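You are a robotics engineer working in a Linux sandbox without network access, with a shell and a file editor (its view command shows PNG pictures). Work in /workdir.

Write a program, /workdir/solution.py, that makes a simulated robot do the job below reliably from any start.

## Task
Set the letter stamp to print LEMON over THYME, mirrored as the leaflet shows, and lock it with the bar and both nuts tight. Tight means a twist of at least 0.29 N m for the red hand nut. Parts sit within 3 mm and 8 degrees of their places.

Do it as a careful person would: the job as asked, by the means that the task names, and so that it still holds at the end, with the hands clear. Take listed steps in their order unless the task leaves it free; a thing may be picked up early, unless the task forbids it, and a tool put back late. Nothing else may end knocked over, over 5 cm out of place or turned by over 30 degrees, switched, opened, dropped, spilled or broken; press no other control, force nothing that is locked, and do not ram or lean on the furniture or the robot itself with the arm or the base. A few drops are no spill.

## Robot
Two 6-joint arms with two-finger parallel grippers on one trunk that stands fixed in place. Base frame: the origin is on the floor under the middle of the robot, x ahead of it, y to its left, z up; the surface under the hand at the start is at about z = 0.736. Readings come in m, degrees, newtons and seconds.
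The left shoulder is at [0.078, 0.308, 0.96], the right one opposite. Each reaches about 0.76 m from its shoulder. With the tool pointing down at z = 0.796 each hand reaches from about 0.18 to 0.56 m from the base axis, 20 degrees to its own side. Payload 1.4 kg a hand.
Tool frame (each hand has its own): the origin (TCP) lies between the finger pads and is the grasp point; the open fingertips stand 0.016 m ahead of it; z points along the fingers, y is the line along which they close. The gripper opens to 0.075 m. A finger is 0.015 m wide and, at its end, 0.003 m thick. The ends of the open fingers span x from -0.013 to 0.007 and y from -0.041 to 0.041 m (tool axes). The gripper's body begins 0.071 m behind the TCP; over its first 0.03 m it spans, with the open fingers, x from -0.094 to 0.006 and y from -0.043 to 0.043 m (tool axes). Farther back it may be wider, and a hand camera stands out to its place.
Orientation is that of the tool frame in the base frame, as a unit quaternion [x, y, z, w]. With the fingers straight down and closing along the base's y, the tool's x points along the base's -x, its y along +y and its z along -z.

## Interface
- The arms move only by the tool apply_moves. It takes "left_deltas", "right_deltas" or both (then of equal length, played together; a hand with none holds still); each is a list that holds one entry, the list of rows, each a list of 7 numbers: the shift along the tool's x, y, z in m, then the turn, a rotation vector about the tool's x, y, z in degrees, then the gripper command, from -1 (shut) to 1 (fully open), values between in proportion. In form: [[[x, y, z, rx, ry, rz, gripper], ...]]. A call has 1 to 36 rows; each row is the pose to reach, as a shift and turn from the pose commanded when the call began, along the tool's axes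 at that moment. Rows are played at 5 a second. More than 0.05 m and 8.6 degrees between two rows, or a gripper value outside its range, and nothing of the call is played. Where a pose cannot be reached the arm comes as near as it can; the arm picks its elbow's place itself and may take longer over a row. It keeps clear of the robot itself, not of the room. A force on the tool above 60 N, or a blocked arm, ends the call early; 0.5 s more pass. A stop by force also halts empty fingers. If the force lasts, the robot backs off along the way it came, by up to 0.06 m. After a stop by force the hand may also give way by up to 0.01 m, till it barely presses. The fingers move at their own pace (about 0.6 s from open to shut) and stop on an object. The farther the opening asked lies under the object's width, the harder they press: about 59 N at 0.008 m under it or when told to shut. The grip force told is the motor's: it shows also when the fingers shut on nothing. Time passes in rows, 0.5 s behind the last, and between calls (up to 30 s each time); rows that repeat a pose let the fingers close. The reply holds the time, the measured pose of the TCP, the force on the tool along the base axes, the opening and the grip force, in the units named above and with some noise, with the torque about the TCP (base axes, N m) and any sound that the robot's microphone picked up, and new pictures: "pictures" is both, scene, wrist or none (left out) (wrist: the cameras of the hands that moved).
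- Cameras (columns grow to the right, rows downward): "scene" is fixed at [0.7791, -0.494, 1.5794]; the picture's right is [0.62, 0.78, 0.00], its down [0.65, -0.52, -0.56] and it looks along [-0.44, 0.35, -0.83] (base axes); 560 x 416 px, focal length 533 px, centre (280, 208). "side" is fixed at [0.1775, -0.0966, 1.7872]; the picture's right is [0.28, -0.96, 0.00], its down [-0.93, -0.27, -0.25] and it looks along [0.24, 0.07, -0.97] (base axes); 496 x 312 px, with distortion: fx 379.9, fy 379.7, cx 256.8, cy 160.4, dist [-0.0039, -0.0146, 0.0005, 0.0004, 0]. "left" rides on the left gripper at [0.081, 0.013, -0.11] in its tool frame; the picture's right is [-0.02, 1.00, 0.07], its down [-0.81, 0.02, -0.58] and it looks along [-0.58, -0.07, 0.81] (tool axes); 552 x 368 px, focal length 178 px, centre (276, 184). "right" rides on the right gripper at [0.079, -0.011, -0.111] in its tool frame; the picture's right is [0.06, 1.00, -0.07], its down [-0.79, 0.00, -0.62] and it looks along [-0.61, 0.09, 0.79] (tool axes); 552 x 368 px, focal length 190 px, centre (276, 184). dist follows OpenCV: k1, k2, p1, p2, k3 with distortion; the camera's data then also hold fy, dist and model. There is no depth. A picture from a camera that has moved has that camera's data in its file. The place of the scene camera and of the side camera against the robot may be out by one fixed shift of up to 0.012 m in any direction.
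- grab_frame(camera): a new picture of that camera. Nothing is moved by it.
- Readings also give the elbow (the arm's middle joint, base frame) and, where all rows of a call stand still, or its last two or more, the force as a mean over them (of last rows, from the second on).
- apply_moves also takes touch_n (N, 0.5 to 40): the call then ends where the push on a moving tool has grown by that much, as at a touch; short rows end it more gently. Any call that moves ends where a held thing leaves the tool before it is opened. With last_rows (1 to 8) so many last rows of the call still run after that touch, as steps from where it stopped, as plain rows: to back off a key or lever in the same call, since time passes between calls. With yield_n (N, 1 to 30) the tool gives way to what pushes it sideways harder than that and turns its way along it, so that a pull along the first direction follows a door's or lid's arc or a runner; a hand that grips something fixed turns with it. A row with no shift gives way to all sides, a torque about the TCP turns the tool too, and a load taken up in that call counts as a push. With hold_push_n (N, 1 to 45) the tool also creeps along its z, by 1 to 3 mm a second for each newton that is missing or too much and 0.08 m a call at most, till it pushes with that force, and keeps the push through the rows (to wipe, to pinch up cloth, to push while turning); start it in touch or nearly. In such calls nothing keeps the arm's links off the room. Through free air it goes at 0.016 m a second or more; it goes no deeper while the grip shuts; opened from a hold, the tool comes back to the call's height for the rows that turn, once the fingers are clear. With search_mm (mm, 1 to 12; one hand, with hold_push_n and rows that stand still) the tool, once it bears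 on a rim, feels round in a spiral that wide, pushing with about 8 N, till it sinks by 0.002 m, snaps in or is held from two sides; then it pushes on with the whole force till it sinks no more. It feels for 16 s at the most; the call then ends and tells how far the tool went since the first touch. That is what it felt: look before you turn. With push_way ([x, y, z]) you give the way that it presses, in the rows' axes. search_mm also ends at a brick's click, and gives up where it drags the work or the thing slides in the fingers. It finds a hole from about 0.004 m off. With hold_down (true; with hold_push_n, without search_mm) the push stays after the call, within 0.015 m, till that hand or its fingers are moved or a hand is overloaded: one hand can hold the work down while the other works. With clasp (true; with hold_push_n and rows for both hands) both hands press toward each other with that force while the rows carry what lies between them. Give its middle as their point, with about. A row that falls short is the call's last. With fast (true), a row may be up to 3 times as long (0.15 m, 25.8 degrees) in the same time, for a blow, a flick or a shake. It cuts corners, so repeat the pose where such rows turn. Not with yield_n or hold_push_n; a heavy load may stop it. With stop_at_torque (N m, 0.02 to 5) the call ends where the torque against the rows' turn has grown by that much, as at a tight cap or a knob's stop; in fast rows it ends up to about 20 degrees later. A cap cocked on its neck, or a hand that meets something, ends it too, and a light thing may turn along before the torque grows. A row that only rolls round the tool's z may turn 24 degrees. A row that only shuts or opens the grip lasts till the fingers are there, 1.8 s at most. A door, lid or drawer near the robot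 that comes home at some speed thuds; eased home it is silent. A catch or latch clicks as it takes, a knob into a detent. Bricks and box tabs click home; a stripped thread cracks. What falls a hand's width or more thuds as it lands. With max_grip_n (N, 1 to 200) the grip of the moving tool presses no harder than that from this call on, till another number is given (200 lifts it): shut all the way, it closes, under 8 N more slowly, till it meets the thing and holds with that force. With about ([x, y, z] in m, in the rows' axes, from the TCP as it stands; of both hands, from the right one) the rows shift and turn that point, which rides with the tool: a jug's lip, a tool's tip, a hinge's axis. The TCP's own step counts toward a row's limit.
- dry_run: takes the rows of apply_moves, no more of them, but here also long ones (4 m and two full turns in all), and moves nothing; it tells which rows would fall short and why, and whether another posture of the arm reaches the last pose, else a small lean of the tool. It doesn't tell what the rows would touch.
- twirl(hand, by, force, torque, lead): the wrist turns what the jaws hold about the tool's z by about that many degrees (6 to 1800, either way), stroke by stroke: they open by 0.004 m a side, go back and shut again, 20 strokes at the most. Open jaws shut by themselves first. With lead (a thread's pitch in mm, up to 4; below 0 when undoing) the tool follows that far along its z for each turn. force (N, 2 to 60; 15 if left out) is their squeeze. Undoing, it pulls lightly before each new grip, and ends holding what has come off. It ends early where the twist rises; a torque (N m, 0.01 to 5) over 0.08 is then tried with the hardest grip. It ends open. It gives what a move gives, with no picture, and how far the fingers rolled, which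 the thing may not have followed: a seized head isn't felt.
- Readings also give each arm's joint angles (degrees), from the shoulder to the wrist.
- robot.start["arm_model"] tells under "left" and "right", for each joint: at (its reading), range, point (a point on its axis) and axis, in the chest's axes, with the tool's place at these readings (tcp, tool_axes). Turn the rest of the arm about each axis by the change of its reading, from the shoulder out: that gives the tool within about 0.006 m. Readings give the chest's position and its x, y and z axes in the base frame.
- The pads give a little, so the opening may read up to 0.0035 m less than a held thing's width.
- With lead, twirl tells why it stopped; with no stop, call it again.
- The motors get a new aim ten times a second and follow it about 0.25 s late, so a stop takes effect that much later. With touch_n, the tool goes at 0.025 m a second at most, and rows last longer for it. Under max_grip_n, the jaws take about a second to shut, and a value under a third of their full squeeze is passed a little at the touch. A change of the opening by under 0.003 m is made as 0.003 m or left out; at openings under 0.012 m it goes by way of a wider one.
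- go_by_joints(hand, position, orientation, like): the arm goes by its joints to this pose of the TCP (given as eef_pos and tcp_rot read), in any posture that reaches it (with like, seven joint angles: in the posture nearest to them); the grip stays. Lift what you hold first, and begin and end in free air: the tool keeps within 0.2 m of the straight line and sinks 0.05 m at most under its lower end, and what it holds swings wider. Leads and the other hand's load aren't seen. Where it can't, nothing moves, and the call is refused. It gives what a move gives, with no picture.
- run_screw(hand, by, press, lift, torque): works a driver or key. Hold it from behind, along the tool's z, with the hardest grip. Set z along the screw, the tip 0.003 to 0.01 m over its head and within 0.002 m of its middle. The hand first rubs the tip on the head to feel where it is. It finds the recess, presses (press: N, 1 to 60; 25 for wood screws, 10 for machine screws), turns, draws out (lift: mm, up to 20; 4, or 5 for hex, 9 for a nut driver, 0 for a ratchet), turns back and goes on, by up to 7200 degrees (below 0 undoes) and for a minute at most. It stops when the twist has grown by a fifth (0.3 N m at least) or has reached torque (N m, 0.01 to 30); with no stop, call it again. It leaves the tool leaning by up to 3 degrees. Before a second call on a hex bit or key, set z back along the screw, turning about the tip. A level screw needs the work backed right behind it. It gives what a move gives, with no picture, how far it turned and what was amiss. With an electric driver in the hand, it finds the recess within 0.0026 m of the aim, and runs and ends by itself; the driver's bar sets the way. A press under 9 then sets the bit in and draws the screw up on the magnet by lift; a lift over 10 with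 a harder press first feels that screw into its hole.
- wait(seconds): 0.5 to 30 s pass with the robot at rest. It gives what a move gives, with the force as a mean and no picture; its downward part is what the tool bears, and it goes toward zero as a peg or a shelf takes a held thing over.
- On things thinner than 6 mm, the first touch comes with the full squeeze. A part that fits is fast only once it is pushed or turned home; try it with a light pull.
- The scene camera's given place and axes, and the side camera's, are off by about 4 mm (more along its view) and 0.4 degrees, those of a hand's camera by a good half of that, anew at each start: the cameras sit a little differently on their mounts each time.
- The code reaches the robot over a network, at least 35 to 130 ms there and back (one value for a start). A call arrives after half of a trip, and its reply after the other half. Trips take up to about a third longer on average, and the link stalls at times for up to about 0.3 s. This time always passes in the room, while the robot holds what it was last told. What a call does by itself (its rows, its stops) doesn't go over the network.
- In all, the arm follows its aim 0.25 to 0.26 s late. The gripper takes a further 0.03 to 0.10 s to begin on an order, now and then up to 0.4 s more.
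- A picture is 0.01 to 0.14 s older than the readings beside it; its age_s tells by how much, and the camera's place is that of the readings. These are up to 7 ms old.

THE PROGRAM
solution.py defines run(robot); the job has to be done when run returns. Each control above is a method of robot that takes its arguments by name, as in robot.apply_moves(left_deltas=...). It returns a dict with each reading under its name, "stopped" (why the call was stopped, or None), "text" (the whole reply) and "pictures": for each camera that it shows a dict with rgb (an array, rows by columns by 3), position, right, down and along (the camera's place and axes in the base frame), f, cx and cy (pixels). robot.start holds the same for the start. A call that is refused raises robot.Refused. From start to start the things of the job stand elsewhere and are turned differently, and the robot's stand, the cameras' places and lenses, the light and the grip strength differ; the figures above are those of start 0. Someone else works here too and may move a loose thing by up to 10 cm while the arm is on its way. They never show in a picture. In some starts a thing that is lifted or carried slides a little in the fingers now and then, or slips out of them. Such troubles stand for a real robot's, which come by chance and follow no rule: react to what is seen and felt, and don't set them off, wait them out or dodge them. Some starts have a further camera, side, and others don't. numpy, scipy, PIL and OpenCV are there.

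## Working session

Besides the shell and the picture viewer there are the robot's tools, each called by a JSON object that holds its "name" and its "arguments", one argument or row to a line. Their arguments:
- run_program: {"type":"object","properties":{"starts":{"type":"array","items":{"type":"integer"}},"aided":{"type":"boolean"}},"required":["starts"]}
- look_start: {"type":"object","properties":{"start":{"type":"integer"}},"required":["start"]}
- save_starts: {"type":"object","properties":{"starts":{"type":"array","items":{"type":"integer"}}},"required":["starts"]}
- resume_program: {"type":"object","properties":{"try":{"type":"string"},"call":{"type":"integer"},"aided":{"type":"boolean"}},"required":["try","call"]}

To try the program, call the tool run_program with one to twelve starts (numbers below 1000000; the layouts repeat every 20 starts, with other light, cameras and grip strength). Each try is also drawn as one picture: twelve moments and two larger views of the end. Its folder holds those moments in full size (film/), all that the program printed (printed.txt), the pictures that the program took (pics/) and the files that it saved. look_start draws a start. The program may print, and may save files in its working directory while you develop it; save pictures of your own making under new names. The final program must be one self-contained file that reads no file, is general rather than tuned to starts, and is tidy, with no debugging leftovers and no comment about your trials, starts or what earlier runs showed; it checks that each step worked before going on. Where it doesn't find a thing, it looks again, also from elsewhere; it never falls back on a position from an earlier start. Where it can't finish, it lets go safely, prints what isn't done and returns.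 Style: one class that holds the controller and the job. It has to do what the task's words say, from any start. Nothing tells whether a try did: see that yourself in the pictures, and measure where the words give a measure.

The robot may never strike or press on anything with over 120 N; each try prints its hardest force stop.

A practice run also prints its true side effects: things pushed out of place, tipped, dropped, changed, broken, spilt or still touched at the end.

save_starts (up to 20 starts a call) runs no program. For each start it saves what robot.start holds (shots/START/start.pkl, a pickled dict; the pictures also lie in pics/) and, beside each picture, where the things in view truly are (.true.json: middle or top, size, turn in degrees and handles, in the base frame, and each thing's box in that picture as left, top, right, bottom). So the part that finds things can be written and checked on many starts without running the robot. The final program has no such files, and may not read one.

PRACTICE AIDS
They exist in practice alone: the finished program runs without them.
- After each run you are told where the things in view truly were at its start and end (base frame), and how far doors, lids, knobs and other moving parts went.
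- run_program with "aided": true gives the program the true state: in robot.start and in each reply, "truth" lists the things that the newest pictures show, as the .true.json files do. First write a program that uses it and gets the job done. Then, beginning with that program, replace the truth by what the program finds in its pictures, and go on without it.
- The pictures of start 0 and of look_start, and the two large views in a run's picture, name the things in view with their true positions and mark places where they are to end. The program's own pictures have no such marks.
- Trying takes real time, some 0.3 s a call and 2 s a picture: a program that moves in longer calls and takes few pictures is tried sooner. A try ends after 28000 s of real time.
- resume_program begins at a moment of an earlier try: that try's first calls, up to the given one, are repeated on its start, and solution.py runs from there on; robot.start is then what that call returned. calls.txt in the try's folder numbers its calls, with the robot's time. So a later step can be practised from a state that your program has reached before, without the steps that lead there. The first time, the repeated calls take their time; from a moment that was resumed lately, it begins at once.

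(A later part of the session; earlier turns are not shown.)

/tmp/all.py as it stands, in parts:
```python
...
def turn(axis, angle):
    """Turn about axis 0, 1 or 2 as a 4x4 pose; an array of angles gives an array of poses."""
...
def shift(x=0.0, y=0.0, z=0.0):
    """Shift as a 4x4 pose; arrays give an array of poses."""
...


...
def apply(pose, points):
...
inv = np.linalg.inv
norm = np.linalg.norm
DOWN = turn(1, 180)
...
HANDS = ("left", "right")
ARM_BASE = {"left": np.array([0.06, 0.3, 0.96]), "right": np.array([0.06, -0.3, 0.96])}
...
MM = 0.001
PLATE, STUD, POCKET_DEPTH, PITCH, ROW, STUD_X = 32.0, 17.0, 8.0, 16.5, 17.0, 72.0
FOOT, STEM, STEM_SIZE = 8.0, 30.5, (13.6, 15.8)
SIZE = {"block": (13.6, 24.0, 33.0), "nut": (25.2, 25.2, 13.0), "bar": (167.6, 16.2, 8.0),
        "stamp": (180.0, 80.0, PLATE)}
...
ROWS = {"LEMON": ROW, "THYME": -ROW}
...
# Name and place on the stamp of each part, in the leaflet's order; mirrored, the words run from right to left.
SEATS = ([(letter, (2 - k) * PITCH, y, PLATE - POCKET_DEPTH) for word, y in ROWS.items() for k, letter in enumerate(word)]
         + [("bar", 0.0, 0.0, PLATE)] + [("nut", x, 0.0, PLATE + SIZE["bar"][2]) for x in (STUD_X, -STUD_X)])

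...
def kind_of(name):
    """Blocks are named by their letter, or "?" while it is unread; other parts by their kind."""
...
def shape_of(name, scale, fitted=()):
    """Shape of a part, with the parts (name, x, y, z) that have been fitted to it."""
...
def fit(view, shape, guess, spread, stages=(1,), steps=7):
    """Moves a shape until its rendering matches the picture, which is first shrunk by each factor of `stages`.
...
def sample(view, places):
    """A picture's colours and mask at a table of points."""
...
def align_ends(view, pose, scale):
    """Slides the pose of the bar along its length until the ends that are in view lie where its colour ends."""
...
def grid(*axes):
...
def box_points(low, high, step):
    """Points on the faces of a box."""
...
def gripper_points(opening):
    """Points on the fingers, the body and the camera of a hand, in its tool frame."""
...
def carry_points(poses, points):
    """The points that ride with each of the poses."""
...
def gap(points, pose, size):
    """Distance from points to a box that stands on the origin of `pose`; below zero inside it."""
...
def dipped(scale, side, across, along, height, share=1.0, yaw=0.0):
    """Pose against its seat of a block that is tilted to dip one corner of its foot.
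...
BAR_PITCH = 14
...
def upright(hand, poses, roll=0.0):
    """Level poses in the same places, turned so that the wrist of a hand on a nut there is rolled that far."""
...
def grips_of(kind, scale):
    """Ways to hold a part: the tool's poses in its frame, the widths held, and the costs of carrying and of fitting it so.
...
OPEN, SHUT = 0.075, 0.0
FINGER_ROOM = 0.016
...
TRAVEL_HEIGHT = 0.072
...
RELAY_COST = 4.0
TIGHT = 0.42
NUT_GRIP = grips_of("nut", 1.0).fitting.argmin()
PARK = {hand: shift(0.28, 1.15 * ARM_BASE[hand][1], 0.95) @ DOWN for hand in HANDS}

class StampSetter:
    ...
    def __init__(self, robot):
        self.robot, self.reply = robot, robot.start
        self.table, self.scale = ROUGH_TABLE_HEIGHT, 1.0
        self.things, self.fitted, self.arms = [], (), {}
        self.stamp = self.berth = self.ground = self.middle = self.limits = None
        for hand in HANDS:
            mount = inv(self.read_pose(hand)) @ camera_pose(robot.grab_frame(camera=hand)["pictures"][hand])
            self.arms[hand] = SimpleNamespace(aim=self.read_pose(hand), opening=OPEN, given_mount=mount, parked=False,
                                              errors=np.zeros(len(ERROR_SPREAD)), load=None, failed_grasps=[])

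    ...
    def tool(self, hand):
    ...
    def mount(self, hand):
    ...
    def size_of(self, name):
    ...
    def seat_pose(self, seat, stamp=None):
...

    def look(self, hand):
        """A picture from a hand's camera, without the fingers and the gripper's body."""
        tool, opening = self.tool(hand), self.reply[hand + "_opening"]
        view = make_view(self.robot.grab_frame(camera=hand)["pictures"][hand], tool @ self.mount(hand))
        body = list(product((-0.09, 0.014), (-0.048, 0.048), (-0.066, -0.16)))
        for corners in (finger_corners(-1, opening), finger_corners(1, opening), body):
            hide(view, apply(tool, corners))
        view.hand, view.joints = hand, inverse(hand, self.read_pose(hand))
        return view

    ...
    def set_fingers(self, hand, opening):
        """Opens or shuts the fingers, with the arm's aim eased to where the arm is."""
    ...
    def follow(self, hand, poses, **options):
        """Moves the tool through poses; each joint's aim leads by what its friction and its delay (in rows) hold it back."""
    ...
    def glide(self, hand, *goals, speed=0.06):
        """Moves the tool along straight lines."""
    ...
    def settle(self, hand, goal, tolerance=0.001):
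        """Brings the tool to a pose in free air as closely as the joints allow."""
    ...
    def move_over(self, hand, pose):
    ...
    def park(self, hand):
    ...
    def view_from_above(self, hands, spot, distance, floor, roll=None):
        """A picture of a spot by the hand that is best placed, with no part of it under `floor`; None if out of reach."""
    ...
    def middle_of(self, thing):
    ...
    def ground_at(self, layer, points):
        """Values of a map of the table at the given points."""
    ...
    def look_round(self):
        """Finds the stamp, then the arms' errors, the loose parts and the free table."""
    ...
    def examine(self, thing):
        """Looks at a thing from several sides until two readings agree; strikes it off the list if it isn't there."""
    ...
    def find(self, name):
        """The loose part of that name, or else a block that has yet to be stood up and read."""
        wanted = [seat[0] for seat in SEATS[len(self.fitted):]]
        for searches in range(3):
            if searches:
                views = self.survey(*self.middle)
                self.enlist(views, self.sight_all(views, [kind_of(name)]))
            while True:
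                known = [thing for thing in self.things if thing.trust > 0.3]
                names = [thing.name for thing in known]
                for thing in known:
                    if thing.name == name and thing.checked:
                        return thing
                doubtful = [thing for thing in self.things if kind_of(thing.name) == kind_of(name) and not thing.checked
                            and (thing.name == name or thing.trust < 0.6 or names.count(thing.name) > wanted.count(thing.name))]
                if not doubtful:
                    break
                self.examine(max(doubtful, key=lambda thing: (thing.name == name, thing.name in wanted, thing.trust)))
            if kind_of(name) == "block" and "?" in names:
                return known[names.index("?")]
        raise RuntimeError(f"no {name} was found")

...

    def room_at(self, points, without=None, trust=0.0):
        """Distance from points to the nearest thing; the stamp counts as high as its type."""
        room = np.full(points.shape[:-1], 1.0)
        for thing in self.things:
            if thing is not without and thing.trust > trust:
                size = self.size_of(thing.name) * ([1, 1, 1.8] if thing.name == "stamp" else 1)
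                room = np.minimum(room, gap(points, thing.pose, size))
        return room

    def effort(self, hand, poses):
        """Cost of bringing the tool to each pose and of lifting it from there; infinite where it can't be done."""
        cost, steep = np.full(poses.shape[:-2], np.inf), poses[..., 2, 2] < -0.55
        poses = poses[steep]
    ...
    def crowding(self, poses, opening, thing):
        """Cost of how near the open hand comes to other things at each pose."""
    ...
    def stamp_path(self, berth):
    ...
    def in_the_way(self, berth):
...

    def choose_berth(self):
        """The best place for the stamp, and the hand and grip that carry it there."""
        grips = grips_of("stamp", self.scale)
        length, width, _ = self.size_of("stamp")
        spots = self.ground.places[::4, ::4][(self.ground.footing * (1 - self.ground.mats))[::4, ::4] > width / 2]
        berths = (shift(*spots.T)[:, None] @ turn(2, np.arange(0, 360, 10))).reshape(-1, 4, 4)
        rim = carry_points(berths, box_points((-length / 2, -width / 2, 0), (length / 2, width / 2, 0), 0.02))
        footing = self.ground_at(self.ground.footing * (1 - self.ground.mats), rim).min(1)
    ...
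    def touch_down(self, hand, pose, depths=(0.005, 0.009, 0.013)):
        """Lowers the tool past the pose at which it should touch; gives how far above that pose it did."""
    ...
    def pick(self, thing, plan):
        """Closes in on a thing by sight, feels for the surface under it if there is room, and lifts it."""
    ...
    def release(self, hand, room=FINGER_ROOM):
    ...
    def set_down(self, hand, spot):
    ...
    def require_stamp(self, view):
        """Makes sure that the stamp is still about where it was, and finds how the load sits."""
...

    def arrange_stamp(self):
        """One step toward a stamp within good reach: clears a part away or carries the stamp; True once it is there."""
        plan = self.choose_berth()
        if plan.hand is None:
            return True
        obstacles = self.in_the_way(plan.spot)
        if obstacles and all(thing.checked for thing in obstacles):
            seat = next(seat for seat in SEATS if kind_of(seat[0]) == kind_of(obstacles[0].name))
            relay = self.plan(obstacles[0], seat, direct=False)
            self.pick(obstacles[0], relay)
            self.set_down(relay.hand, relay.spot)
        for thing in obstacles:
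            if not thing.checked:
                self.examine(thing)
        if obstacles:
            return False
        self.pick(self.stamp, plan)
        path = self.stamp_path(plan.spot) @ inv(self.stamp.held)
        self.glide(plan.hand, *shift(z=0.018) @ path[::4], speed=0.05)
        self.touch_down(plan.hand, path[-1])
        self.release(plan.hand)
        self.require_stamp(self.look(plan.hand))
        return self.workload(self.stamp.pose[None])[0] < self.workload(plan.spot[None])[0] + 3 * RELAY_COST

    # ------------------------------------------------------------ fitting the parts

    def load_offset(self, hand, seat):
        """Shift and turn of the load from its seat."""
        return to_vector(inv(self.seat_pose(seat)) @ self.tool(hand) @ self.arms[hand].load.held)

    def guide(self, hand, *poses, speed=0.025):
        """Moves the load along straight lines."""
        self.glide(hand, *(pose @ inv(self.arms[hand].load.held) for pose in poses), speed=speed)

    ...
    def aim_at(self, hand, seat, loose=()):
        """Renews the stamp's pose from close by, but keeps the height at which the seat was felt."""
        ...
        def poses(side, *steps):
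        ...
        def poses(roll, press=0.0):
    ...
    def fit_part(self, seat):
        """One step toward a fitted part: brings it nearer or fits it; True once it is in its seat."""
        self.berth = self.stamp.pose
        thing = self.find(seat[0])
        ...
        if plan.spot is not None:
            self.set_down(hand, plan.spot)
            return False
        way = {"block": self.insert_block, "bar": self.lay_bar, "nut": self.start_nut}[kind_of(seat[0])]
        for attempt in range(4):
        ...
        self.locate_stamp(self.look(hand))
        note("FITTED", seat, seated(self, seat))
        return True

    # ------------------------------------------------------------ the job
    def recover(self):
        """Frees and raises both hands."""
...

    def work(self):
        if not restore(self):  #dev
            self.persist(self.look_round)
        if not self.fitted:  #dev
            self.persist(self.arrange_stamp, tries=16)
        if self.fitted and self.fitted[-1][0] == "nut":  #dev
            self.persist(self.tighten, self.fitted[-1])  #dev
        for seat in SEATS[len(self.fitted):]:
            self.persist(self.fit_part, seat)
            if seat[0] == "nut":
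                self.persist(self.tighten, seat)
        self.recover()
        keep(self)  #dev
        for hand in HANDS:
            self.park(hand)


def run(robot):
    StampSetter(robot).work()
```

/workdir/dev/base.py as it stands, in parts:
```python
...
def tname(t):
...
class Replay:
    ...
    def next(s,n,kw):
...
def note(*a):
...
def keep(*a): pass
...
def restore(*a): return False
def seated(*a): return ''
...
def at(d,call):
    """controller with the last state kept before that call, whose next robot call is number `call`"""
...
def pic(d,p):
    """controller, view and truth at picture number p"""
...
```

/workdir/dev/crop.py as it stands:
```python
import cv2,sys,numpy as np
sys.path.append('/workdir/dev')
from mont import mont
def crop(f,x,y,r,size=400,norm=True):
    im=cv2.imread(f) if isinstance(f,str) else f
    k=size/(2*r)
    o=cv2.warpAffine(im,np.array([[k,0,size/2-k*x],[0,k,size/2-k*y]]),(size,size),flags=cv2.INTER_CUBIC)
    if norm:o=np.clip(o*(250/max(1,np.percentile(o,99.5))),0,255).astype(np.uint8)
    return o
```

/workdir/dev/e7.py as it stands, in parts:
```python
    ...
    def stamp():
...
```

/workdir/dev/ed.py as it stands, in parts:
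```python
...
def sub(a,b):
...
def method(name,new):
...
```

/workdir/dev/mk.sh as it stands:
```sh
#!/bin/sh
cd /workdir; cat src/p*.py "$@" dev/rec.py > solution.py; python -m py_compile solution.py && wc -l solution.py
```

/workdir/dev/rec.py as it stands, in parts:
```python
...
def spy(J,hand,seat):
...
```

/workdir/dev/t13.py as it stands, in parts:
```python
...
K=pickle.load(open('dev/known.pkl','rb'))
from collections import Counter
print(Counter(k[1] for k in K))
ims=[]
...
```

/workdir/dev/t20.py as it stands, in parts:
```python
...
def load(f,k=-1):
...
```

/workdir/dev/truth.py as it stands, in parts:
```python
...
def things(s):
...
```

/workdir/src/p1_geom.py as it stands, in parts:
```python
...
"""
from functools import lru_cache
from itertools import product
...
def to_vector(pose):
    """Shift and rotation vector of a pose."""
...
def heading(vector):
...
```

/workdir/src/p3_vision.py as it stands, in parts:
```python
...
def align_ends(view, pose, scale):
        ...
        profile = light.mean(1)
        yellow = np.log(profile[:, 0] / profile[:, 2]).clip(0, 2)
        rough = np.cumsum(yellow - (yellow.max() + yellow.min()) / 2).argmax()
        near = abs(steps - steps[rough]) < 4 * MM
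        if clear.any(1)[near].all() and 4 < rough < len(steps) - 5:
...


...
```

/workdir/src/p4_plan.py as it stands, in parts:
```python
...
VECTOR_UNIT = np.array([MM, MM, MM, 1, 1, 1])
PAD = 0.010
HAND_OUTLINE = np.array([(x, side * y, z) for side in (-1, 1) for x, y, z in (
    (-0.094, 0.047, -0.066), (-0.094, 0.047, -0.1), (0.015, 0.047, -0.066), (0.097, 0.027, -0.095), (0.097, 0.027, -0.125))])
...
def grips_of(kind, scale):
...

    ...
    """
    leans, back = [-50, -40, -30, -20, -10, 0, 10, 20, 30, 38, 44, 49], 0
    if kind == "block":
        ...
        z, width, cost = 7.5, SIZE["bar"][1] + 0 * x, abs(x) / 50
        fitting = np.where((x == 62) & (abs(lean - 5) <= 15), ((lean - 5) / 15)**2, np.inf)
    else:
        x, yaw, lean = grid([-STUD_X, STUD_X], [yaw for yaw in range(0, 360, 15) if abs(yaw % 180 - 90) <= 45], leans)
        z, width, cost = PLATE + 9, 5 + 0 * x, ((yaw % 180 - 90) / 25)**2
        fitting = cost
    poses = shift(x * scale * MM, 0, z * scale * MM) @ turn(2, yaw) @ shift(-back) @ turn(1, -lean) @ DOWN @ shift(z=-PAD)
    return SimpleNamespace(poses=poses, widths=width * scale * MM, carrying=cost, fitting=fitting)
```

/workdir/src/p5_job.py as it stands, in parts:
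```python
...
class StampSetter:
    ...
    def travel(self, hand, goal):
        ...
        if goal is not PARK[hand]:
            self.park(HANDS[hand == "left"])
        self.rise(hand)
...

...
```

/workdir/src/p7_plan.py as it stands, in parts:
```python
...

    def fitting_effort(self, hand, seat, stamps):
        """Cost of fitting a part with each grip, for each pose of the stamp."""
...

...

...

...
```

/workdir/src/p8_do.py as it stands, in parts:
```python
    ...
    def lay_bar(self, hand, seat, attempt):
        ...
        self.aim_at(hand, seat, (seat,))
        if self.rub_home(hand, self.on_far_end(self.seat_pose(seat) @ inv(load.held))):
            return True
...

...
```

```bash
cd /workdir
cat src/p1_geom.py | sed -n 1,106p | grep -v '^$' | sed -n '12,100p'; cat dev/truth.py; python - <<'E'
exec(open('/workdir/dev/base.py').read())
from truth import things
for s in range(20):
    T=things(s);T=T.values() if isinstance(T,dict) else T
    P=np.array([t['centre'] for t in T if tname(t) not in('mat','stamp')])
    print(s,*[f"{tname(t)} {t['centre'][0]:.2f},{t['centre'][1]:.2f} {t['yaw']:.0f} {t['size'][:2] if s==0 else ''}" for t in T if tname(t) in('mat','stamp')],'x',P[:,0].min(),P[:,0].max(),'y',P[:,1].min(),P[:,1].max())
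E
```

```text
# ---------------------------------------------------------------- poses
def turn(axis, angle):
    """Turn about axis 0, 1 or 2 as a 4x4 pose; an array of angles gives an array of poses."""
    angle = np.radians(angle)
    i, j = (axis + 1) % 3, (axis + 2) % 3
    pose = np.tile(np.eye(4), np.shape(angle) + (1, 1))
    pose[..., i, i] = pose[..., j, j] = np.cos(angle)
    pose[..., j, i] = np.sin(angle)
    pose[..., i, j] = -np.sin(angle)
    return pose
def shift(x=0.0, y=0.0, z=0.0):
    """Shift as a 4x4 pose; arrays give an array of poses."""
    offset = np.stack(np.broadcast_arrays(x, y, z), -1)
    pose = np.tile(np.eye(4), offset.shape[:-1] + (1, 1))
    pose[..., :3, 3] = offset
    return pose
def from_vector(vector):
    """Pose from a shift and a rotation vector."""
    pose = np.eye(4)
    pose[:3, 3] = vector[:3]
    pose[:3, :3] = cv2.Rodrigues(np.radians(np.asarray(vector[3:6], float)))[0]
    return pose
def to_vector(pose):
    """Shift and rotation vector of a pose."""
    spin = Rotation.from_matrix(pose[..., :3, :3]).as_rotvec(degrees=True)
    return np.concatenate([pose[..., :3, 3], spin], -1)
def apply(pose, points):
    return np.asarray(points) @ pose[:3, :3].T + pose[:3, 3]
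def heading(vector):
    return np.degrees(np.arctan2(vector[1], vector[0]))
def wrap(angle, period=360.0):
    return (angle + period / 2) % period - period / 2
inv = np.linalg.inv
norm = np.linalg.norm
DOWN = turn(1, 180)
# ---------------------------------------------------------------- the arms
HANDS = ("left", "right")
ARM_BASE = {"left": np.array([0.06, 0.3, 0.96]), "right": np.array([0.06, -0.3, 0.96])}
SHOULDER, UPPER_ARM, FOREARM, WRIST, TOOL = 0.02, 0.264, (0.245, 0.06), 0.074, (0.044, 0.1663)
JOINT_LOW = np.array([-100, -60, 24, -84, 20, -114])
JOINT_HIGH = np.array([100, 112, 168, 85, 160, 114])
def forward(hand, joints):
    """Tool poses for joint angles, both arms counted with the signs of the right one."""
    q = np.moveaxis(np.asarray(joints, float), -1, 0)
    return (shift(*ARM_BASE[hand]) @ turn(2, q[0]) @ shift(SHOULDER) @ turn(1, q[1])
            @ shift(z=UPPER_ARM) @ turn(1, q[2] - 90) @ shift(FOREARM[0], 0, FOREARM[1])
            @ turn(1, q[3] - 90) @ shift(z=-WRIST) @ turn(0, 90 - q[4]) @ turn(2, -q[5])
            @ shift(-TOOL[0], 0, -TOOL[1]) @ DOWN)
def inverse(hand, poses):
    """Joint angles for tool poses; out of reach, the elbow comes out straight."""
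    x, y, z, tcp = (np.moveaxis(poses[..., :3, k], -1, 0) for k in range(4))
    wrist = [tcp[k] - TOOL[1] * z[k] - TOOL[0] * x[k] - ARM_BASE[hand][k] for k in range(3)]
    swing = np.arctan2(wrist[1], wrist[0])
    c, s = np.cos(swing), np.sin(swing)
    pitch = np.arctan2(-z[0] * c - z[1] * s, -z[2])
    lean = np.arcsin(np.clip(z[0] * s - z[1] * c, -1, 1))
    ahead = np.array([c * np.cos(pitch), s * np.cos(pitch), -np.sin(pitch)])
    roll = np.arctan2((y * ahead).sum(0), -(x * ahead).sum(0))
    out = np.hypot(wrist[0], wrist[1]) + WRIST * np.sin(pitch) - SHOULDER
    up = wrist[2] + WRIST * np.cos(pitch)
    lower = np.hypot(*FOREARM)
    bend = np.arccos(np.clip((out**2 + up**2 - UPPER_ARM**2 - lower**2) / (2 * UPPER_ARM * lower), -1, 1))
    shoulder = np.arctan2(out, up) - np.arctan2(lower * np.sin(bend), UPPER_ARM + lower * np.cos(bend))
    elbow = bend + np.arctan2(FOREARM[1], FOREARM[0])
    return np.degrees(np.stack([swing, shoulder, elbow, pitch - shoulder - elbow + np.pi, lean + np.pi / 2, roll], -1))
def within_limits(joints):
    return ((joints > JOINT_LOW) & (joints < JOINT_HIGH)).all(-1)
import json,glob,numpy as np
def things(s):
    out=[]
    for f in sorted(glob.glob(f'/workdir/shots/{s}/pics/*.true.json')):
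        for t in json.load(open(f))['things']:
            if not any(o['name']==t['name'] and o.get('centre')==t.get('centre') for o in out): out.append(t)
    return out
if __name__=='__main__':
    for s in range(20):
        T=things(s)
        L=[]
        for t in sorted(T,key=lambda t:t['name']):
            n=t['name'].replace('letter ','').replace(' block','').replace('red hand ','').replace('brass lock ','')
            if 'mat' in n: continue
            c=t['centre']
            L.append(f"{n}({c[0]*1000:.0f},{c[1]*1000:.0f}"+(f",{t['yaw']:.0f}" if len(n)>1 and n!='nut' else '')+(f",T{t['tilt']}" if t['tilt'] else '')+")")
        print(s,' '.join(L))
        print('   ',sorted({(tuple(t['size'])) for t in T}),min(t['foot_top_z'][0] for t in T),{k for t in T for k in t}-{'name','centre','size','yaw','tilt','foot_top_z','box'})
0 stamp 0.45,-0.17 13 [0.167, 0.074] mat 0.45,-0.32 -90 [0.17, 0.15] x 0.266 0.556 y -0.432 0.339
1 stamp 0.51,-0.13 -83  mat 0.52,0.14 -79  x 0.358 0.655 y -0.48 0.213
2 stamp 0.58,0.15 -6  mat 0.55,-0.14 -92  x 0.356 0.676 y -0.299 0.504
3 stamp 0.53,-0.19 -171  mat 0.54,-0.34 -86  x 0.316 0.699 y -0.432 0.178
4 stamp 0.50,-0.18 -52  mat 0.53,0.11 -92  x 0.309 0.701 y -0.44 0.297
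5 stamp 0.41,-0.19 89  mat 0.41,0.07 -90  x 0.201 0.551 y -0.522 0.195
6 stamp 0.55,-0.03 -172  mat 0.52,0.17 -85  x 0.353 0.702 y -0.477 0.337
7 stamp 0.52,-0.10 -95  mat 0.41,-0.29 -58  x 0.32 0.593 y -0.327 0.312
8 stamp 0.50,-0.09 -81  mat 0.51,0.15 -87  x 0.326 0.637 y -0.424 0.246
9 stamp 0.55,0.04 175  mat 0.56,-0.22 -82  x 0.354 0.701 y -0.329 0.388
10 stamp 0.46,-0.11 -171  mat 0.44,0.21 -87  x 0.281 0.551 y -0.389 0.185
11 stamp 0.46,-0.19 139  mat 0.48,-0.38 -93  x 0.316 0.702 y -0.553 0.183
12 stamp 0.52,0.03 89  mat 0.51,0.33 -83  x 0.316 0.673 y -0.286 0.406
13 stamp 0.52,0.06 85  mat 0.54,0.30 -88  x 0.338 0.668 y -0.15 0.403
14 stamp 0.55,-0.13 -162  mat 0.56,-0.35 -87  x 0.332 0.657 y -0.349 0.257
15 stamp 0.49,-0.04 114  mat 0.52,-0.28 -95  x 0.323 0.609 y -0.385 0.286
16 stamp 0.46,-0.08 -1  mat 0.47,0.16 -88  x 0.267 0.653 y -0.52 0.229
17 stamp 0.65,-0.19 -64  mat 0.63,-0.44 -92  x 0.435 0.744 y -0.451 0.057
18 stamp 0.50,-0.05 -79  mat 0.47,0.17 -85  x 0.317 0.641 y -0.327 0.337
19 stamp 0.42,-0.04 -110  mat 0.49,-0.26 -88  x 0.244 0.617 y -0.41 0.386
```

```bash
cd /workdir; cat > dev/t37.py <<'E'
exec(open('/workdir/dev/base.py').read())
QUIET=True;h='right';np.set_printoptions(precision=1)
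for p in (7,8,17):
    J,v,T=pic('029_start0',p);P=inv(grips_of('bar',J.scale).poses[53])
    it=SimpleNamespace(**{**vars(v),'pose':J.mount(h)});L=.1676*J.scale
    pts=np.stack(grid(L/2+np.arange(-20,21,2)*MM,[-.004,.004],[.0074]),1);l,c=sample(it,apply(P,pts).reshape(-1,2,3));l=l.mean(1)
    print(np.log(l[:,0]/l[:,2]),(l[:,1]*100).round().astype(int),c.sum(1),sep='\n')
    m=fit(it,shape_of('bar',J.scale),P,[4,1,.1,.1,.1,.3],(2,1));print((inv(P)@m.pose)[0,3],(inv(P)@align_ends(it,m.pose,J.scale))[0,3],(inv(P)@align_ends(it,P,J.scale))[0,3])
E
python dev/t37.py
```

```text
[2.  1.8 1.7 1.7 1.6 1.1 1.1 1.1 0.7 0.5 0.5 0.5 0.5 0.5 0.5 0.5 0.5 0.5 0.5 0.5 0.5]
[ 1  1  1  1  1  0  0  1  3  9 11 11 12 13 14 15 16 18 18 19 19]
[2 2 2 1 1 1 1 1 1 1 1 1 1 1 1 1 1 1 1 1 1]
-0.0022462574392786913 -0.011054290574350832 -0.011464947097101948
[2.7 2.6 2.3 2.1 1.9 1.8 1.8 1.6 0.8 0.5 0.5 0.5 0.6 0.6 0.6 0.6 0.5 0.5 0.5 0.5 0.5]
[ 3  2  2  1  1  1  1  1  4 12 15 15 15 15 16 17 18 19 21 22 22]
[2 2 2 1 1 1 1 1 1 1 1 1 1 1 1 1 1 1 1 1 1]
0.0029927676510974888 -0.0030896704296680885 -0.003125158803863791
[1.6 1.5 1.3 1.4 1.8 1.9 1.9 1.8 0.9 0.5 0.5 0.5 0.5 0.5 0.5 0.5 0.5 0.5 0.5 0.5 0.5]
[ 1  1  1  1  1  1  1  1  3 16 26 27 27 28 28 29 31 33 36 38 39]
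[2 2 2 1 1 1 1 1 1 1 1 1 1 1 1 1 1 1 1 1 1]
-0.0001728248871344512 -0.002054796201351544 -0.0024237802721455357
```

```bash
cd /workdir; python - <<'E'
exec(open('/workdir/dev/ed.py').read())
sub('''        yellow = np.log(profile[:, 0] / profile[:, 2]).clip(0, 2)
        rough = np.cumsum(yellow - (yellow.max() + yellow.min()) / 2).argmax()
''','''        yellow = np.log(profile[:, 0] / profile[:, 2])
        rough = np.cumsum((yellow - np.median(yellow[-20:])).clip(0, 0.7) - 0.35).argmax()
''')
sub('''        fitting = np.where((x == 62) & (abs(lean - 5) <= 15), ((lean - 5) / 15)**2, np.inf)
    else:
        x, yaw, lean = grid([-STUD_X, STUD_X], [yaw for yaw in range(0, 360, 15) if abs(yaw % 180 - 90) <= 45], leans)
        z, width, cost = PLATE + 9, 5 + 0 * x, ((yaw % 180 - 90) / 25)**2
        fitting = cost
''','''        fitting = np.where((x == 62) & (abs(lean - BAR_PITCH) < 8), ((lean - BAR_PITCH) / 5)**2, np.inf)
    elif kind == "stamp":
        x, yaw, lean = grid([-STUD_X, STUD_X], [yaw for yaw in range(0, 360, 15) if abs(yaw % 180 - 90) <= 45], leans)
        z, width = PLATE + 9, 5 + 0 * x
        fitting = cost = ((yaw % 180 - 90) / 25)**2
    else:
        x, yaw, lean = grid([0], [0, 180], leans)
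        z, width = PLATE + 11, 2 * ROW + STEM_SIZE[1] + 0 * x
        fitting = cost = (lean / 40)**2
''')
sub('''leans, back = [-50, -40, -30, -20, -10, 0, 10, 20, 30, 38, 44, 49], 0''','''leans, back = [-50, -40, -30, -20, -10, 0, 7, 14, 21, 30, 38, 44, 49], 0''')
sub('''widths=width * scale * MM, carrying=cost, fitting=fitting)
''','''widths=width * scale * MM, carrying=cost, fitting=fitting)


@lru_cache(maxsize=None)
def braces(scale):
    """The tool's poses beside the stamp in which shut fingers keep it from turning along with the nut on its +x stud."""
    yaw, outward, aside = grid(range(0, 360, 45), (15, 30, 45), (-20, 0, 20))
    stud = STUD_X * scale * MM
    poses = shift(-stud, 0, 0.012) @ turn(1, -outward) @ turn(0, aside) @ turn(2, yaw) @ DOWN @ shift(z=-TIP)
    points = carry_points(poses, gripper_points(0.0))
    poses = shift(y=SIZE["stamp"][1] / 2 * scale * MM - np.where(points[..., 2] < PLATE * MM, points[..., 1], 1).min(1)) @ poses
    return poses[norm(carry_points(poses, gripper_points(0.0))[..., :2] - [stud, 0], axis=2).min(1) > 0.13]
''')
sub('''PAD = 0.010
''','''PAD, TIP = 0.010, 0.016
''')
method('fitting_effort','''
    def bracing_effort(self, hand, seat, stamps):
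        """The poses in which a hand may brace the stamp for a nut, and their costs, for each pose of the stamp."""
        stamps = stamps @ turn(2, 180 * (seat[1] < 0))
        poses, askew = stamps[:, None] @ braces(self.scale), 1 + stamps[:, 1, 0] * np.sign(ARM_BASE[hand][1])
        return poses, self.effort(hand, poses) + (5 * askew[:, None])**2

    def fitting_effort(self, hand, seat, stamps):
        """Cost of fitting a part with each grip, for each pose of the stamp."""
        grips, place = grips_of(kind_of(seat[0]), self.scale), self.seat_pose(seat, stamps)
        usable = np.isfinite(grips.fitting)

        def effort(poses):
            return self.effort(hand, poses[:, None] @ grips.poses[usable])

        cost = np.tile(grips.fitting, (len(stamps), 1))
        if seat[0] == "nut":
            cost[:, usable] += 2 * effort(upright(hand, place))
        elif seat[0] == "bar":
            cost[:, usable] += effort(place) + effort(place @ turn(1, BAR_PITCH)) + self.effort(hand, self.on_far_end(stamps))[:, None]
        else:
            cost[:, usable] += effort(place) + np.minimum(*(effort(place @ dipped(self.scale, side, 0, 0, 0)) for side in (-1, 1)))
        return cost

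    def tightening_effort(self, hand, seat, stamps):
        return self.fitting_effort(hand, seat, stamps).min(1) + self.bracing_effort(other_than(hand), seat, stamps)[1].min(1)
''')
sub('''def within_limits(joints):''','''def other_than(hand):
    return HANDS[hand == "left"]


def within_limits(joints):''')
sub('''self.park(HANDS[hand == "left"])''','''self.park(other_than(hand))''')
method('on_far_end','''
    def on_far_end(self, stamps=None):
        """The tool's pose in which the fingertips rest on the far end of the seated bar."""
        return self.seat_pose((None, -56, 0, PLATE + SIZE["bar"][2]), stamps) @ DOWN @ shift(z=-TIP)
''')
sub('''self.on_far_end(self.seat_pose(seat) @ inv(load.held))''','''self.on_far_end()''')
E
grep -n "def workload" -A52 src/p7_plan.py >/dev/null; echo ok
```

```text
ok
```

```bash
cd /workdir; python - <<'E'
exec(open('/workdir/dev/ed.py').read())
sub('''2 * ROW + STEM_SIZE[1] + 0 * x''','''SIZE["bar"][1] + 2 * STEM_SIZE[1] + 0 * x''')
sub('''self.things, self.fitted, self.arms = [], (), {}''','''self.things, self.fitted, self.tight, self.arms = [], (), (), {}''')
sub('''    def look(self, hand):''','''    def pending(self):
        """The seats that are not done with, in their order."""
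        return [seat for seat in SEATS if seat not in (self.tight if seat[0] == "nut" else self.fitted)]

    def look(self, hand):''')
sub('''[seat[0] for seat in SEATS[len(self.fitted):]]''','''[seat[0] for seat in self.pending()]''')
sub('''SEATS = ([(letter, (2 - k) * PITCH, y, PLATE - POCKET_DEPTH) for word, y in ROWS.items() for k, letter in enumerate(word)]
         + [("bar", 0.0, 0.0, PLATE)] + [("nut", x, 0.0, PLATE + SIZE["bar"][2]) for x in (STUD_X, -STUD_X)])''',
'''TYPE_SEATS = [(letter, (2 - k) * PITCH, y, PLATE - POCKET_DEPTH) for word, y in ROWS.items() for k, letter in enumerate(word)]
BAR_SEAT = ("bar", 0.0, 0.0, PLATE)
SEATS = TYPE_SEATS + [BAR_SEAT] + [("nut", x, 0.0, PLATE + SIZE["bar"][2]) for x in (STUD_X, -STUD_X)]''')
method('room_at','''
    def room_at(self, points, without=None, trust=0.0):
        """Distance from points to the nearest thing; the stamp counts as high as its type."""
        room = np.full(points.shape[:-1], 1.0)
        if self.fitted:
            room = gap(points, self.stamp.pose, self.size_of("stamp") * [0.45, 0.63, 1.8])
        for thing in self.things:
            if thing is not without and thing.trust > trust:
                size = self.size_of(thing.name) * ([1, 1, 1.8] if thing.name == "stamp" else 1)
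                room = np.minimum(room, gap(points, thing.pose, size))
        return room
''')
method('workload','''
    def seat_effort(self, seat, stamps):
        """Cost of a seat's work for each pose of the stamp."""
        effort = self.tightening_effort if seat[0] == "nut" else lambda *arguments: self.fitting_effort(*arguments).min(1)
        return np.array([effort(hand, seat, stamps) for hand in HANDS])

    def workload(self, stamps):
        """Cost of the rest of the job for each pose of the stamp.

        A part on the far side has to be handed over, and the stamp can be moved again once the type is set.
        """
        costs = {}
        for seat in self.pending():
            places = [thing.pose[:3, 3] for thing in self.things if thing.name == seat[0]] or [self.stamp.pose[:3, 3]]
            far = [[np.mean(norm((places - ARM_BASE[hand])[:, :2], axis=1) > 0.55)] for hand in HANDS]
            costs[seat] = (self.seat_effort(seat, stamps) + 0.5 * RELAY_COST * np.array(far)).min(0)
        setting = [costs.pop(seat) for seat in TYPE_SEATS if seat in costs]
        return sum(setting) + np.minimum(sum(costs.values()), 2 * RELAY_COST if setting else np.inf)
''')
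method('choose_berth','''
    def footing_of(self, stamps):
        """How far within the bare table the stamp stands in each pose."""
        length, width, _ = self.size_of("stamp")
        rim = carry_points(stamps, box_points((-length / 2, -width / 2, 0), (length / 2, width / 2, 0), 0.02))
        return self.ground_at(self.ground.footing * (1 - self.ground.mats), rim).min(-1)

    def choose_berth(self):
        """The best place for the stamp, and the hand and grip that carry it there; with the bar on, it is slid by its type."""
        sliding = BAR_SEAT in self.fitted
        grips = grips_of("type" if sliding else "stamp", self.scale)
        spots = self.ground.places[::4, ::4][(self.ground.footing * (1 - self.ground.mats))[::4, ::4] > 0.04]
        berths = (shift(*spots.T)[:, None] @ turn(2, np.arange(0, 360, 10))).reshape(-1, 4, 4)
        berths = berths[self.footing_of(berths) > 0.006]
        work = self.workload(berths) + (np.maximum(0.03 - self.footing_of(berths), 0) / 0.009)**2
        best = np.argsort(work)[:400]
        berths, work, choices = berths[best], work[best], []
        for _ in range(1 if self.fitted else 2):
            start = self.stamp.pose = self.stamp.pose @ turn(2, 0 if self.fitted else 180)
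            choices.append((self.workload(start[None])[0] - RELAY_COST, start, start, None, 0))
            way = norm(to_vector(inv(start) @ berths) * [8, 8, 8, 0, 0, 0.02], axis=1)
            way += [0.7 * RELAY_COST * len(self.in_the_way(berth)) for berth in berths]
            if sliding:
                way += [2 * RELAY_COST * (self.footing_of(self.stamp_path(berth)) == 0).sum() for berth in berths]
            for hand in HANDS:
                take = (self.effort(hand, start @ grips.poses) + grips.carrying
                        + self.crowding(start @ grips.poses, grips.widths[0] + FINGER_ROOM, self.stamp))
                cost = (work + way)[:, None] + take + self.effort(hand, berths[:, None] @ grips.poses)
                which, k = np.unravel_index(cost.argmin(), cost.shape)
                choices.append((cost.min(), start, berths[which], hand, k))
        cost, self.stamp.pose, self.berth, hand, k = min(choices, key=lambda choice: choice[0])
        note("berth", cost, "work", self.workload(self.berth[None]), self.berth[:2, 3], heading(self.berth[:, 0]), "from", self.stamp.pose[:2, 3], heading(self.stamp.pose[:, 0]), hand, k, [t.name for t in self.in_the_way(self.berth)])
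        if np.isinf(cost):
            raise RuntimeError("the stamp can't be brought within reach")
        return SimpleNamespace(hand=hand, grip=grips.poses[k], slack=0, width=grips.widths[k], spot=self.berth)
''')
method('arrange_stamp','''
    def arrange_stamp(self):
        """True if the stamp is within good reach; else clears a part out of its way or moves it."""
        pending = self.pending()
        urgent = pending[:1] if pending[0] in TYPE_SEATS else pending
        if self.fitted and all(self.seat_effort(seat, self.stamp.pose[None]).min() < 2.5 for seat in urgent):
            return True
        plan = self.choose_berth()
        if plan.hand is None:
            return True
        obstacles = sorted(self.in_the_way(plan.spot), key=lambda thing: thing.checked)
        if not obstacles:
            self.move_stamp(plan)
        elif not obstacles[0].checked:
            self.examine(obstacles[0])
        else:
            seat = next(seat for seat in SEATS if kind_of(seat[0]) == kind_of(obstacles[0].name))
            relay = self.plan(obstacles[0], seat, direct=False)
            self.pick(obstacles[0], relay)
            self.set_down(relay.hand, relay.spot)
        return False

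    def move_stamp(self, plan):
        self.pick(self.stamp, plan)
        path = self.stamp_path(plan.spot) @ inv(self.stamp.held)
        if BAR_SEAT in self.fitted:
            self.glide(plan.hand, *shift(z=-0.002) @ path[::4], speed=0.04)
        else:
            self.glide(plan.hand, *shift(z=0.018) @ path[::4], speed=0.05)
            self.touch_down(plan.hand, path[-1])
        self.release(plan.hand)
        self.require_stamp(self.look(plan.hand))
''')
method('tighten','''
    def brace_stamp(self, hand, seat):
        """Stands the shut fingers beside the stamp's far end and leaves them there."""
        def choice():
            poses, costs = (values[0] for values in self.bracing_effort(hand, seat, self.stamp.pose[None]))
            return poses[(costs + self.crowding(poses, SHUT, self.stamp)).argmin()]

        self.require_stamp(self.view_from_above([hand], self.middle_of(self.stamp), 0.2, TRAVEL_HEIGHT))
        pose, off = choice(), shift(*0.012 * self.stamp.pose[:2, 1])
        self.arms[hand].opening = SHUT
        self.move_over(hand, off @ pose)
        self.glide(hand, off @ pose, pose)
        self.arms[hand].parked = True

    def tighten(self, seat):
        """Screws a nut down in half turns until the twist has risen enough, while the other hand braces the stamp."""
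        def poses(roll, press=0.004):
            return upright(hand, self.seat_pose(seat) @ shift(z=0.002 - press), roll) @ grips.poses[grips.fitting.argmin()]

        hand = HANDS[self.seat_effort(seat, self.stamp.pose[None]).argmin()]
        grips, width, drags = grips_of("nut", self.scale), self.size_of("nut")[0], [0.1]
        self.brace_stamp(other_than(hand), seat)
        self.move_over(hand, poses(-90))
        self.require_stamp(self.look(hand))
        self.arms[hand].opening = width + FINGER_ROOM
        self.glide(hand, poses(-90, -0.025))
        for _ in range(24):
            self.settle(hand, poses(-90, 0), 0.002)
            self.set_fingers(hand, SHUT)
            if abs(self.reply[hand + "_opening"] - width) > 0.004:
                raise InterruptedError("the grip missed the nut")
            stopped = not self.follow(hand, poses(np.linspace(-90, 90, 27)), stop_at_torque=0.25)
            roll = to_vector(inv(poses(0)) @ self.tool(hand))[5]
            twist = self.reply[hand + "_torque"][2] - np.median(drags)
            note("  stroke", stopped, roll, twist, self.reply[hand + "_opening"] * 1000, self.reply[hand + "_ft_force"], spy(self, hand, seat))
            while stopped and twist < TIGHT and roll < 100:
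                roll += 4
                self.follow(hand, poses(np.array([roll - 2, roll])))
                twist = self.reply[hand + "_torque"][2] - np.median(drags)
                note("  step", roll, twist, self.reply[hand + "_ft_force"], self.reply[other_than(hand) + "_ft_force"], spy(self, hand, seat))
            if twist > 0.1:
                self.glide(hand, poses(roll - 30 * twist, 0), speed=0.02)
            else:
                drags.append(self.reply[hand + "_torque"][2])
            self.set_fingers(hand, width + FINGER_ROOM)
            if twist >= TIGHT:
                self.tight += (seat,)
                note("TIGHT", twist, spy(self, hand, seat))
                return
            self.glide(hand, poses(0, 0), poses(-90, 0), speed=0.13)
            self.aim_at(hand, seat)
        raise InterruptedError("the nut did not tighten")
''')
sub('''NUT_GRIP = grips_of("nut", 1.0).fitting.argmin()
''','')
sub('''            self.set_down(hand, plan.spot)
            return False
''','''            self.set_down(hand, plan.spot)
            return
''')
sub('''        note("FITTED", seat, seated(self, seat))
        return True
''','''        note("FITTED", seat, seated(self, seat))
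''')
sub('''"""One step toward a fitted part: brings it nearer or fits it; True once it is in its seat."""''','''"""Fits a part, or else brings it to where it can be taken in a better grip."""''')
method('persist','''
    def advance(self):
        """Takes the next step of the job."""
        seat = self.pending()[0]
        if self.ground is None:
            self.look_round()
        elif self.arrange_stamp():
            (self.tighten if seat in self.fitted else self.fit_part)(seat)
''')
method('work','''
    def work(self):
        restore(self)  #dev
        steps = Counter()
        while self.pending():
            steps[self.pending()[0]] += 1
            if steps[self.pending()[0]] > (12 if self.fitted else 30):
                raise RuntimeError("there were too many setbacks")
            try:
                self.recover()
                keep(self)  #dev
                self.advance()
            except InterruptedError as setback:
                note("SETBACK", setback)
        self.recover()
        keep(self)  #dev
        for hand in HANDS:
            self.park(hand)
''')
sub('from functools import','from collections import Counter\nfrom functools import')
E
head -12 src/p1_geom.py; cat > dev/t38.py <<'E'
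exec(open('/workdir/dev/base.py').read())
print(len(braces(.93)),len(braces(1.06)))
for d,c in (('025_start0',181),('029_start0',150),('024_start0',3)):
    J=at(d,c);J.tight=();t=time.time();print(len(J.fitted),[J.seat_effort(s,J.stamp.pose[None]).ravel() for s in SEATS[-3:]]);J.choose_berth();print(time.time()-t,[J.seat_effort(s,J.berth[None]).ravel() for s in SEATS[-3:]])
E
python dev/t38.py
```

```text
"""Sets the letter stamp: two rows of type, the lock bar and both hand nuts.

Lengths are in metres and angles in degrees; the parts' shapes are in millimetres at nominal size.
"""
from collections import Counter
from functools import lru_cache
from itertools import product
from types import SimpleNamespace

import cv2
import numpy as np
from scipy import ndimage
29 44
10 [array([ inf, 0.06]), array([ inf, 8.86]), array([inf, inf])]
berth 6.61 work [2.8] [0.36, -0.11] -70.0 from [0.36, -0.14] -24.44 right 44 ['bar']
2.427004337310791 [array([ inf, 0.08]), array([ inf, 0.36]), array([0.36,  inf])]
10 [array([ inf, 0.05]), array([ inf, 8.78]), array([8.8, inf])]
berth 3.83 work [2.8] [0.36, -0.11] -70.0 from [0.32, -0.12] -24.6 right 44 []
2.345130443572998 [array([ inf, 0.08]), array([ inf, 0.36]), array([0.36,  inf])]Traceback (most recent call last):
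  File "/workdir/dev/t38.py", line 4, in <module>
    J=at(d,c);J.tight=();t=time.time();print(len(J.fitted),[J.seat_effort(s,J.stamp.pose[None]).ravel() for s in SEATS[-3:]]);J.choose_berth();print(time.time()-t,[J.seat_effort(s,J.berth[None]).ravel() for s in SEATS[-3:]])
                                                            ~~~~~~~~~~~~~^^^^^^^^^^^^^^^^^^^^^^
  File "/tmp/all.py", line 1341, in seat_effort
    return np.array([effort(hand, seat, stamps) for hand in HANDS])
                     ~~~~~~^^^^^^^^^^^^^^^^^^^^
  File "/tmp/all.py", line 1340, in <lambda>
    effort = self.tightening_effort if seat[0] == "nut" else lambda *arguments: self.fitting_effort(*arguments).min(1)
                                                                                ~~~~~~~~~~~~~~~~~~~^^^^^^^^^^^^
  File "/tmp/all.py", line 1266, in fitting_effort
    cost[:, usable] += effort(place) + effort(place @ turn(1, BAR_PITCH)) + self.effort(hand, self.on_far_end(stamps))[:, None]
                       ~~~~~~^^^^^^^
  File "/tmp/all.py", line 1260, in effort
    return self.effort(hand, poses[:, None] @ grips.poses[usable])
           ~~~~~~~~~~~^^^^^^^^^^^^^^^^^^^^^^^^^^^^^^^^^^^^^^^^^^^^
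  File "/tmp/all.py", line 1239, in effort
    for failed in self.arms[hand].failed_grasps:
                  ^^^^^^^^^^^^^^^^^^^^^^^^^^^^^
AttributeError: 'types.SimpleNamespace' object has no attribute 'failed_grasps'
```

```bash
cd /workdir; python dev/rs.py 025_start0 180 | tail -1
```

```text
[2, 27, 46, 71, 99, 126, 155, 180, 245, 276, 308] state 180 RESUME CALL 535
```

{"name": "resume_program", "arguments": {
  "try": "025_start0",
  "call": 535,
  "aided": true
}}

```text
start 0: the program ran to its end; ended at 1481 s after 379 calls; force stops 0; side effects: none; picture: runs/030_start0/film.png
truly, at the start (base frame, m): letter stamp block middle [0.448, -0.168, 0.759], turned 13.0 degrees; letter l block middle [0.328, -0.05, 0.752], turned 63.0 degrees; letter e block middle [0.446, 0.005, 0.752], turned -38.0 degrees; letter m block middle [0.471, -0.073, 0.752], turned 161.0 degrees; letter o block middle [0.52, -0.031, 0.752], turned 110.0 degrees; letter n block middle [0.423, 0.264, 0.756], turned 131.0 degrees; letter t block middle [0.41, -0.036, 0.752], turned -160.0 degrees; letter h block middle [0.328, 0.016, 0.752], turned -36.0 degrees; letter y block middle [0.556, 0.106, 0.752], turned -44.0 degrees; letter m block middle [0.509, -0.432, 0.752], turned -114.0 degrees; letter e block middle [0.339, -0.328, 0.752], turned 88.0 degrees; brass lock bar middle [0.266, -0.101, 0.74], turned -86.0 degrees; red hand nut middle [0.418, 0.339, 0.742], turned 141.0 degrees; red hand nut middle [0.277, -0.267, 0.742], turned 25.0 degrees; short type mat middle [0.446, -0.315, 0.738], turned -90.0 degrees; letter r block middle [0.48, 0.185, 0.756], turned -88.0 degrees
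truly, at the end (base frame, m): letter stamp block middle [0.349, -0.096, 0.759], turned -82.0 degrees; letter l block middle [0.369, -0.124, 0.774], turned -82.0 degrees; letter e block middle [0.366, -0.11, 0.774], turned -82.0 degrees; letter m block middle [0.365, -0.094, 0.774], turned -82.0 degrees; letter o block middle [0.362, -0.079, 0.774], turned 98.0 degrees; letter n block middle [0.36, -0.064, 0.774], turned 98.0 degrees; letter t block middle [0.337, -0.129, 0.774], turned -82.0 degrees; letter h block middle [0.336, -0.114, 0.774], turned 98.0 degrees; letter y block middle [0.333, -0.099, 0.774], turned -82.0 degrees; letter m block middle [0.331, -0.083, 0.774], turned -82.0 degrees; brass lock bar middle [0.349, -0.097, 0.77], turned 98.0 degrees; red hand nut middle [0.418, 0.339, 0.742], turned 141.0 degrees; red hand nut middle [0.358, -0.162, 0.779], turned -133.0 degrees; short type mat middle [0.446, -0.315, 0.738], turned -90.0 degrees; letter a block middle [0.41, 0.135, 0.756], turned -95.0 degrees; letter r block middle [0.48, 0.185, 0.756], turned -89.0 degrees

  File "solution.py", line 1218, in find
    raise RuntimeError(f"no {name} was found")
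RuntimeError: no nut was found
```

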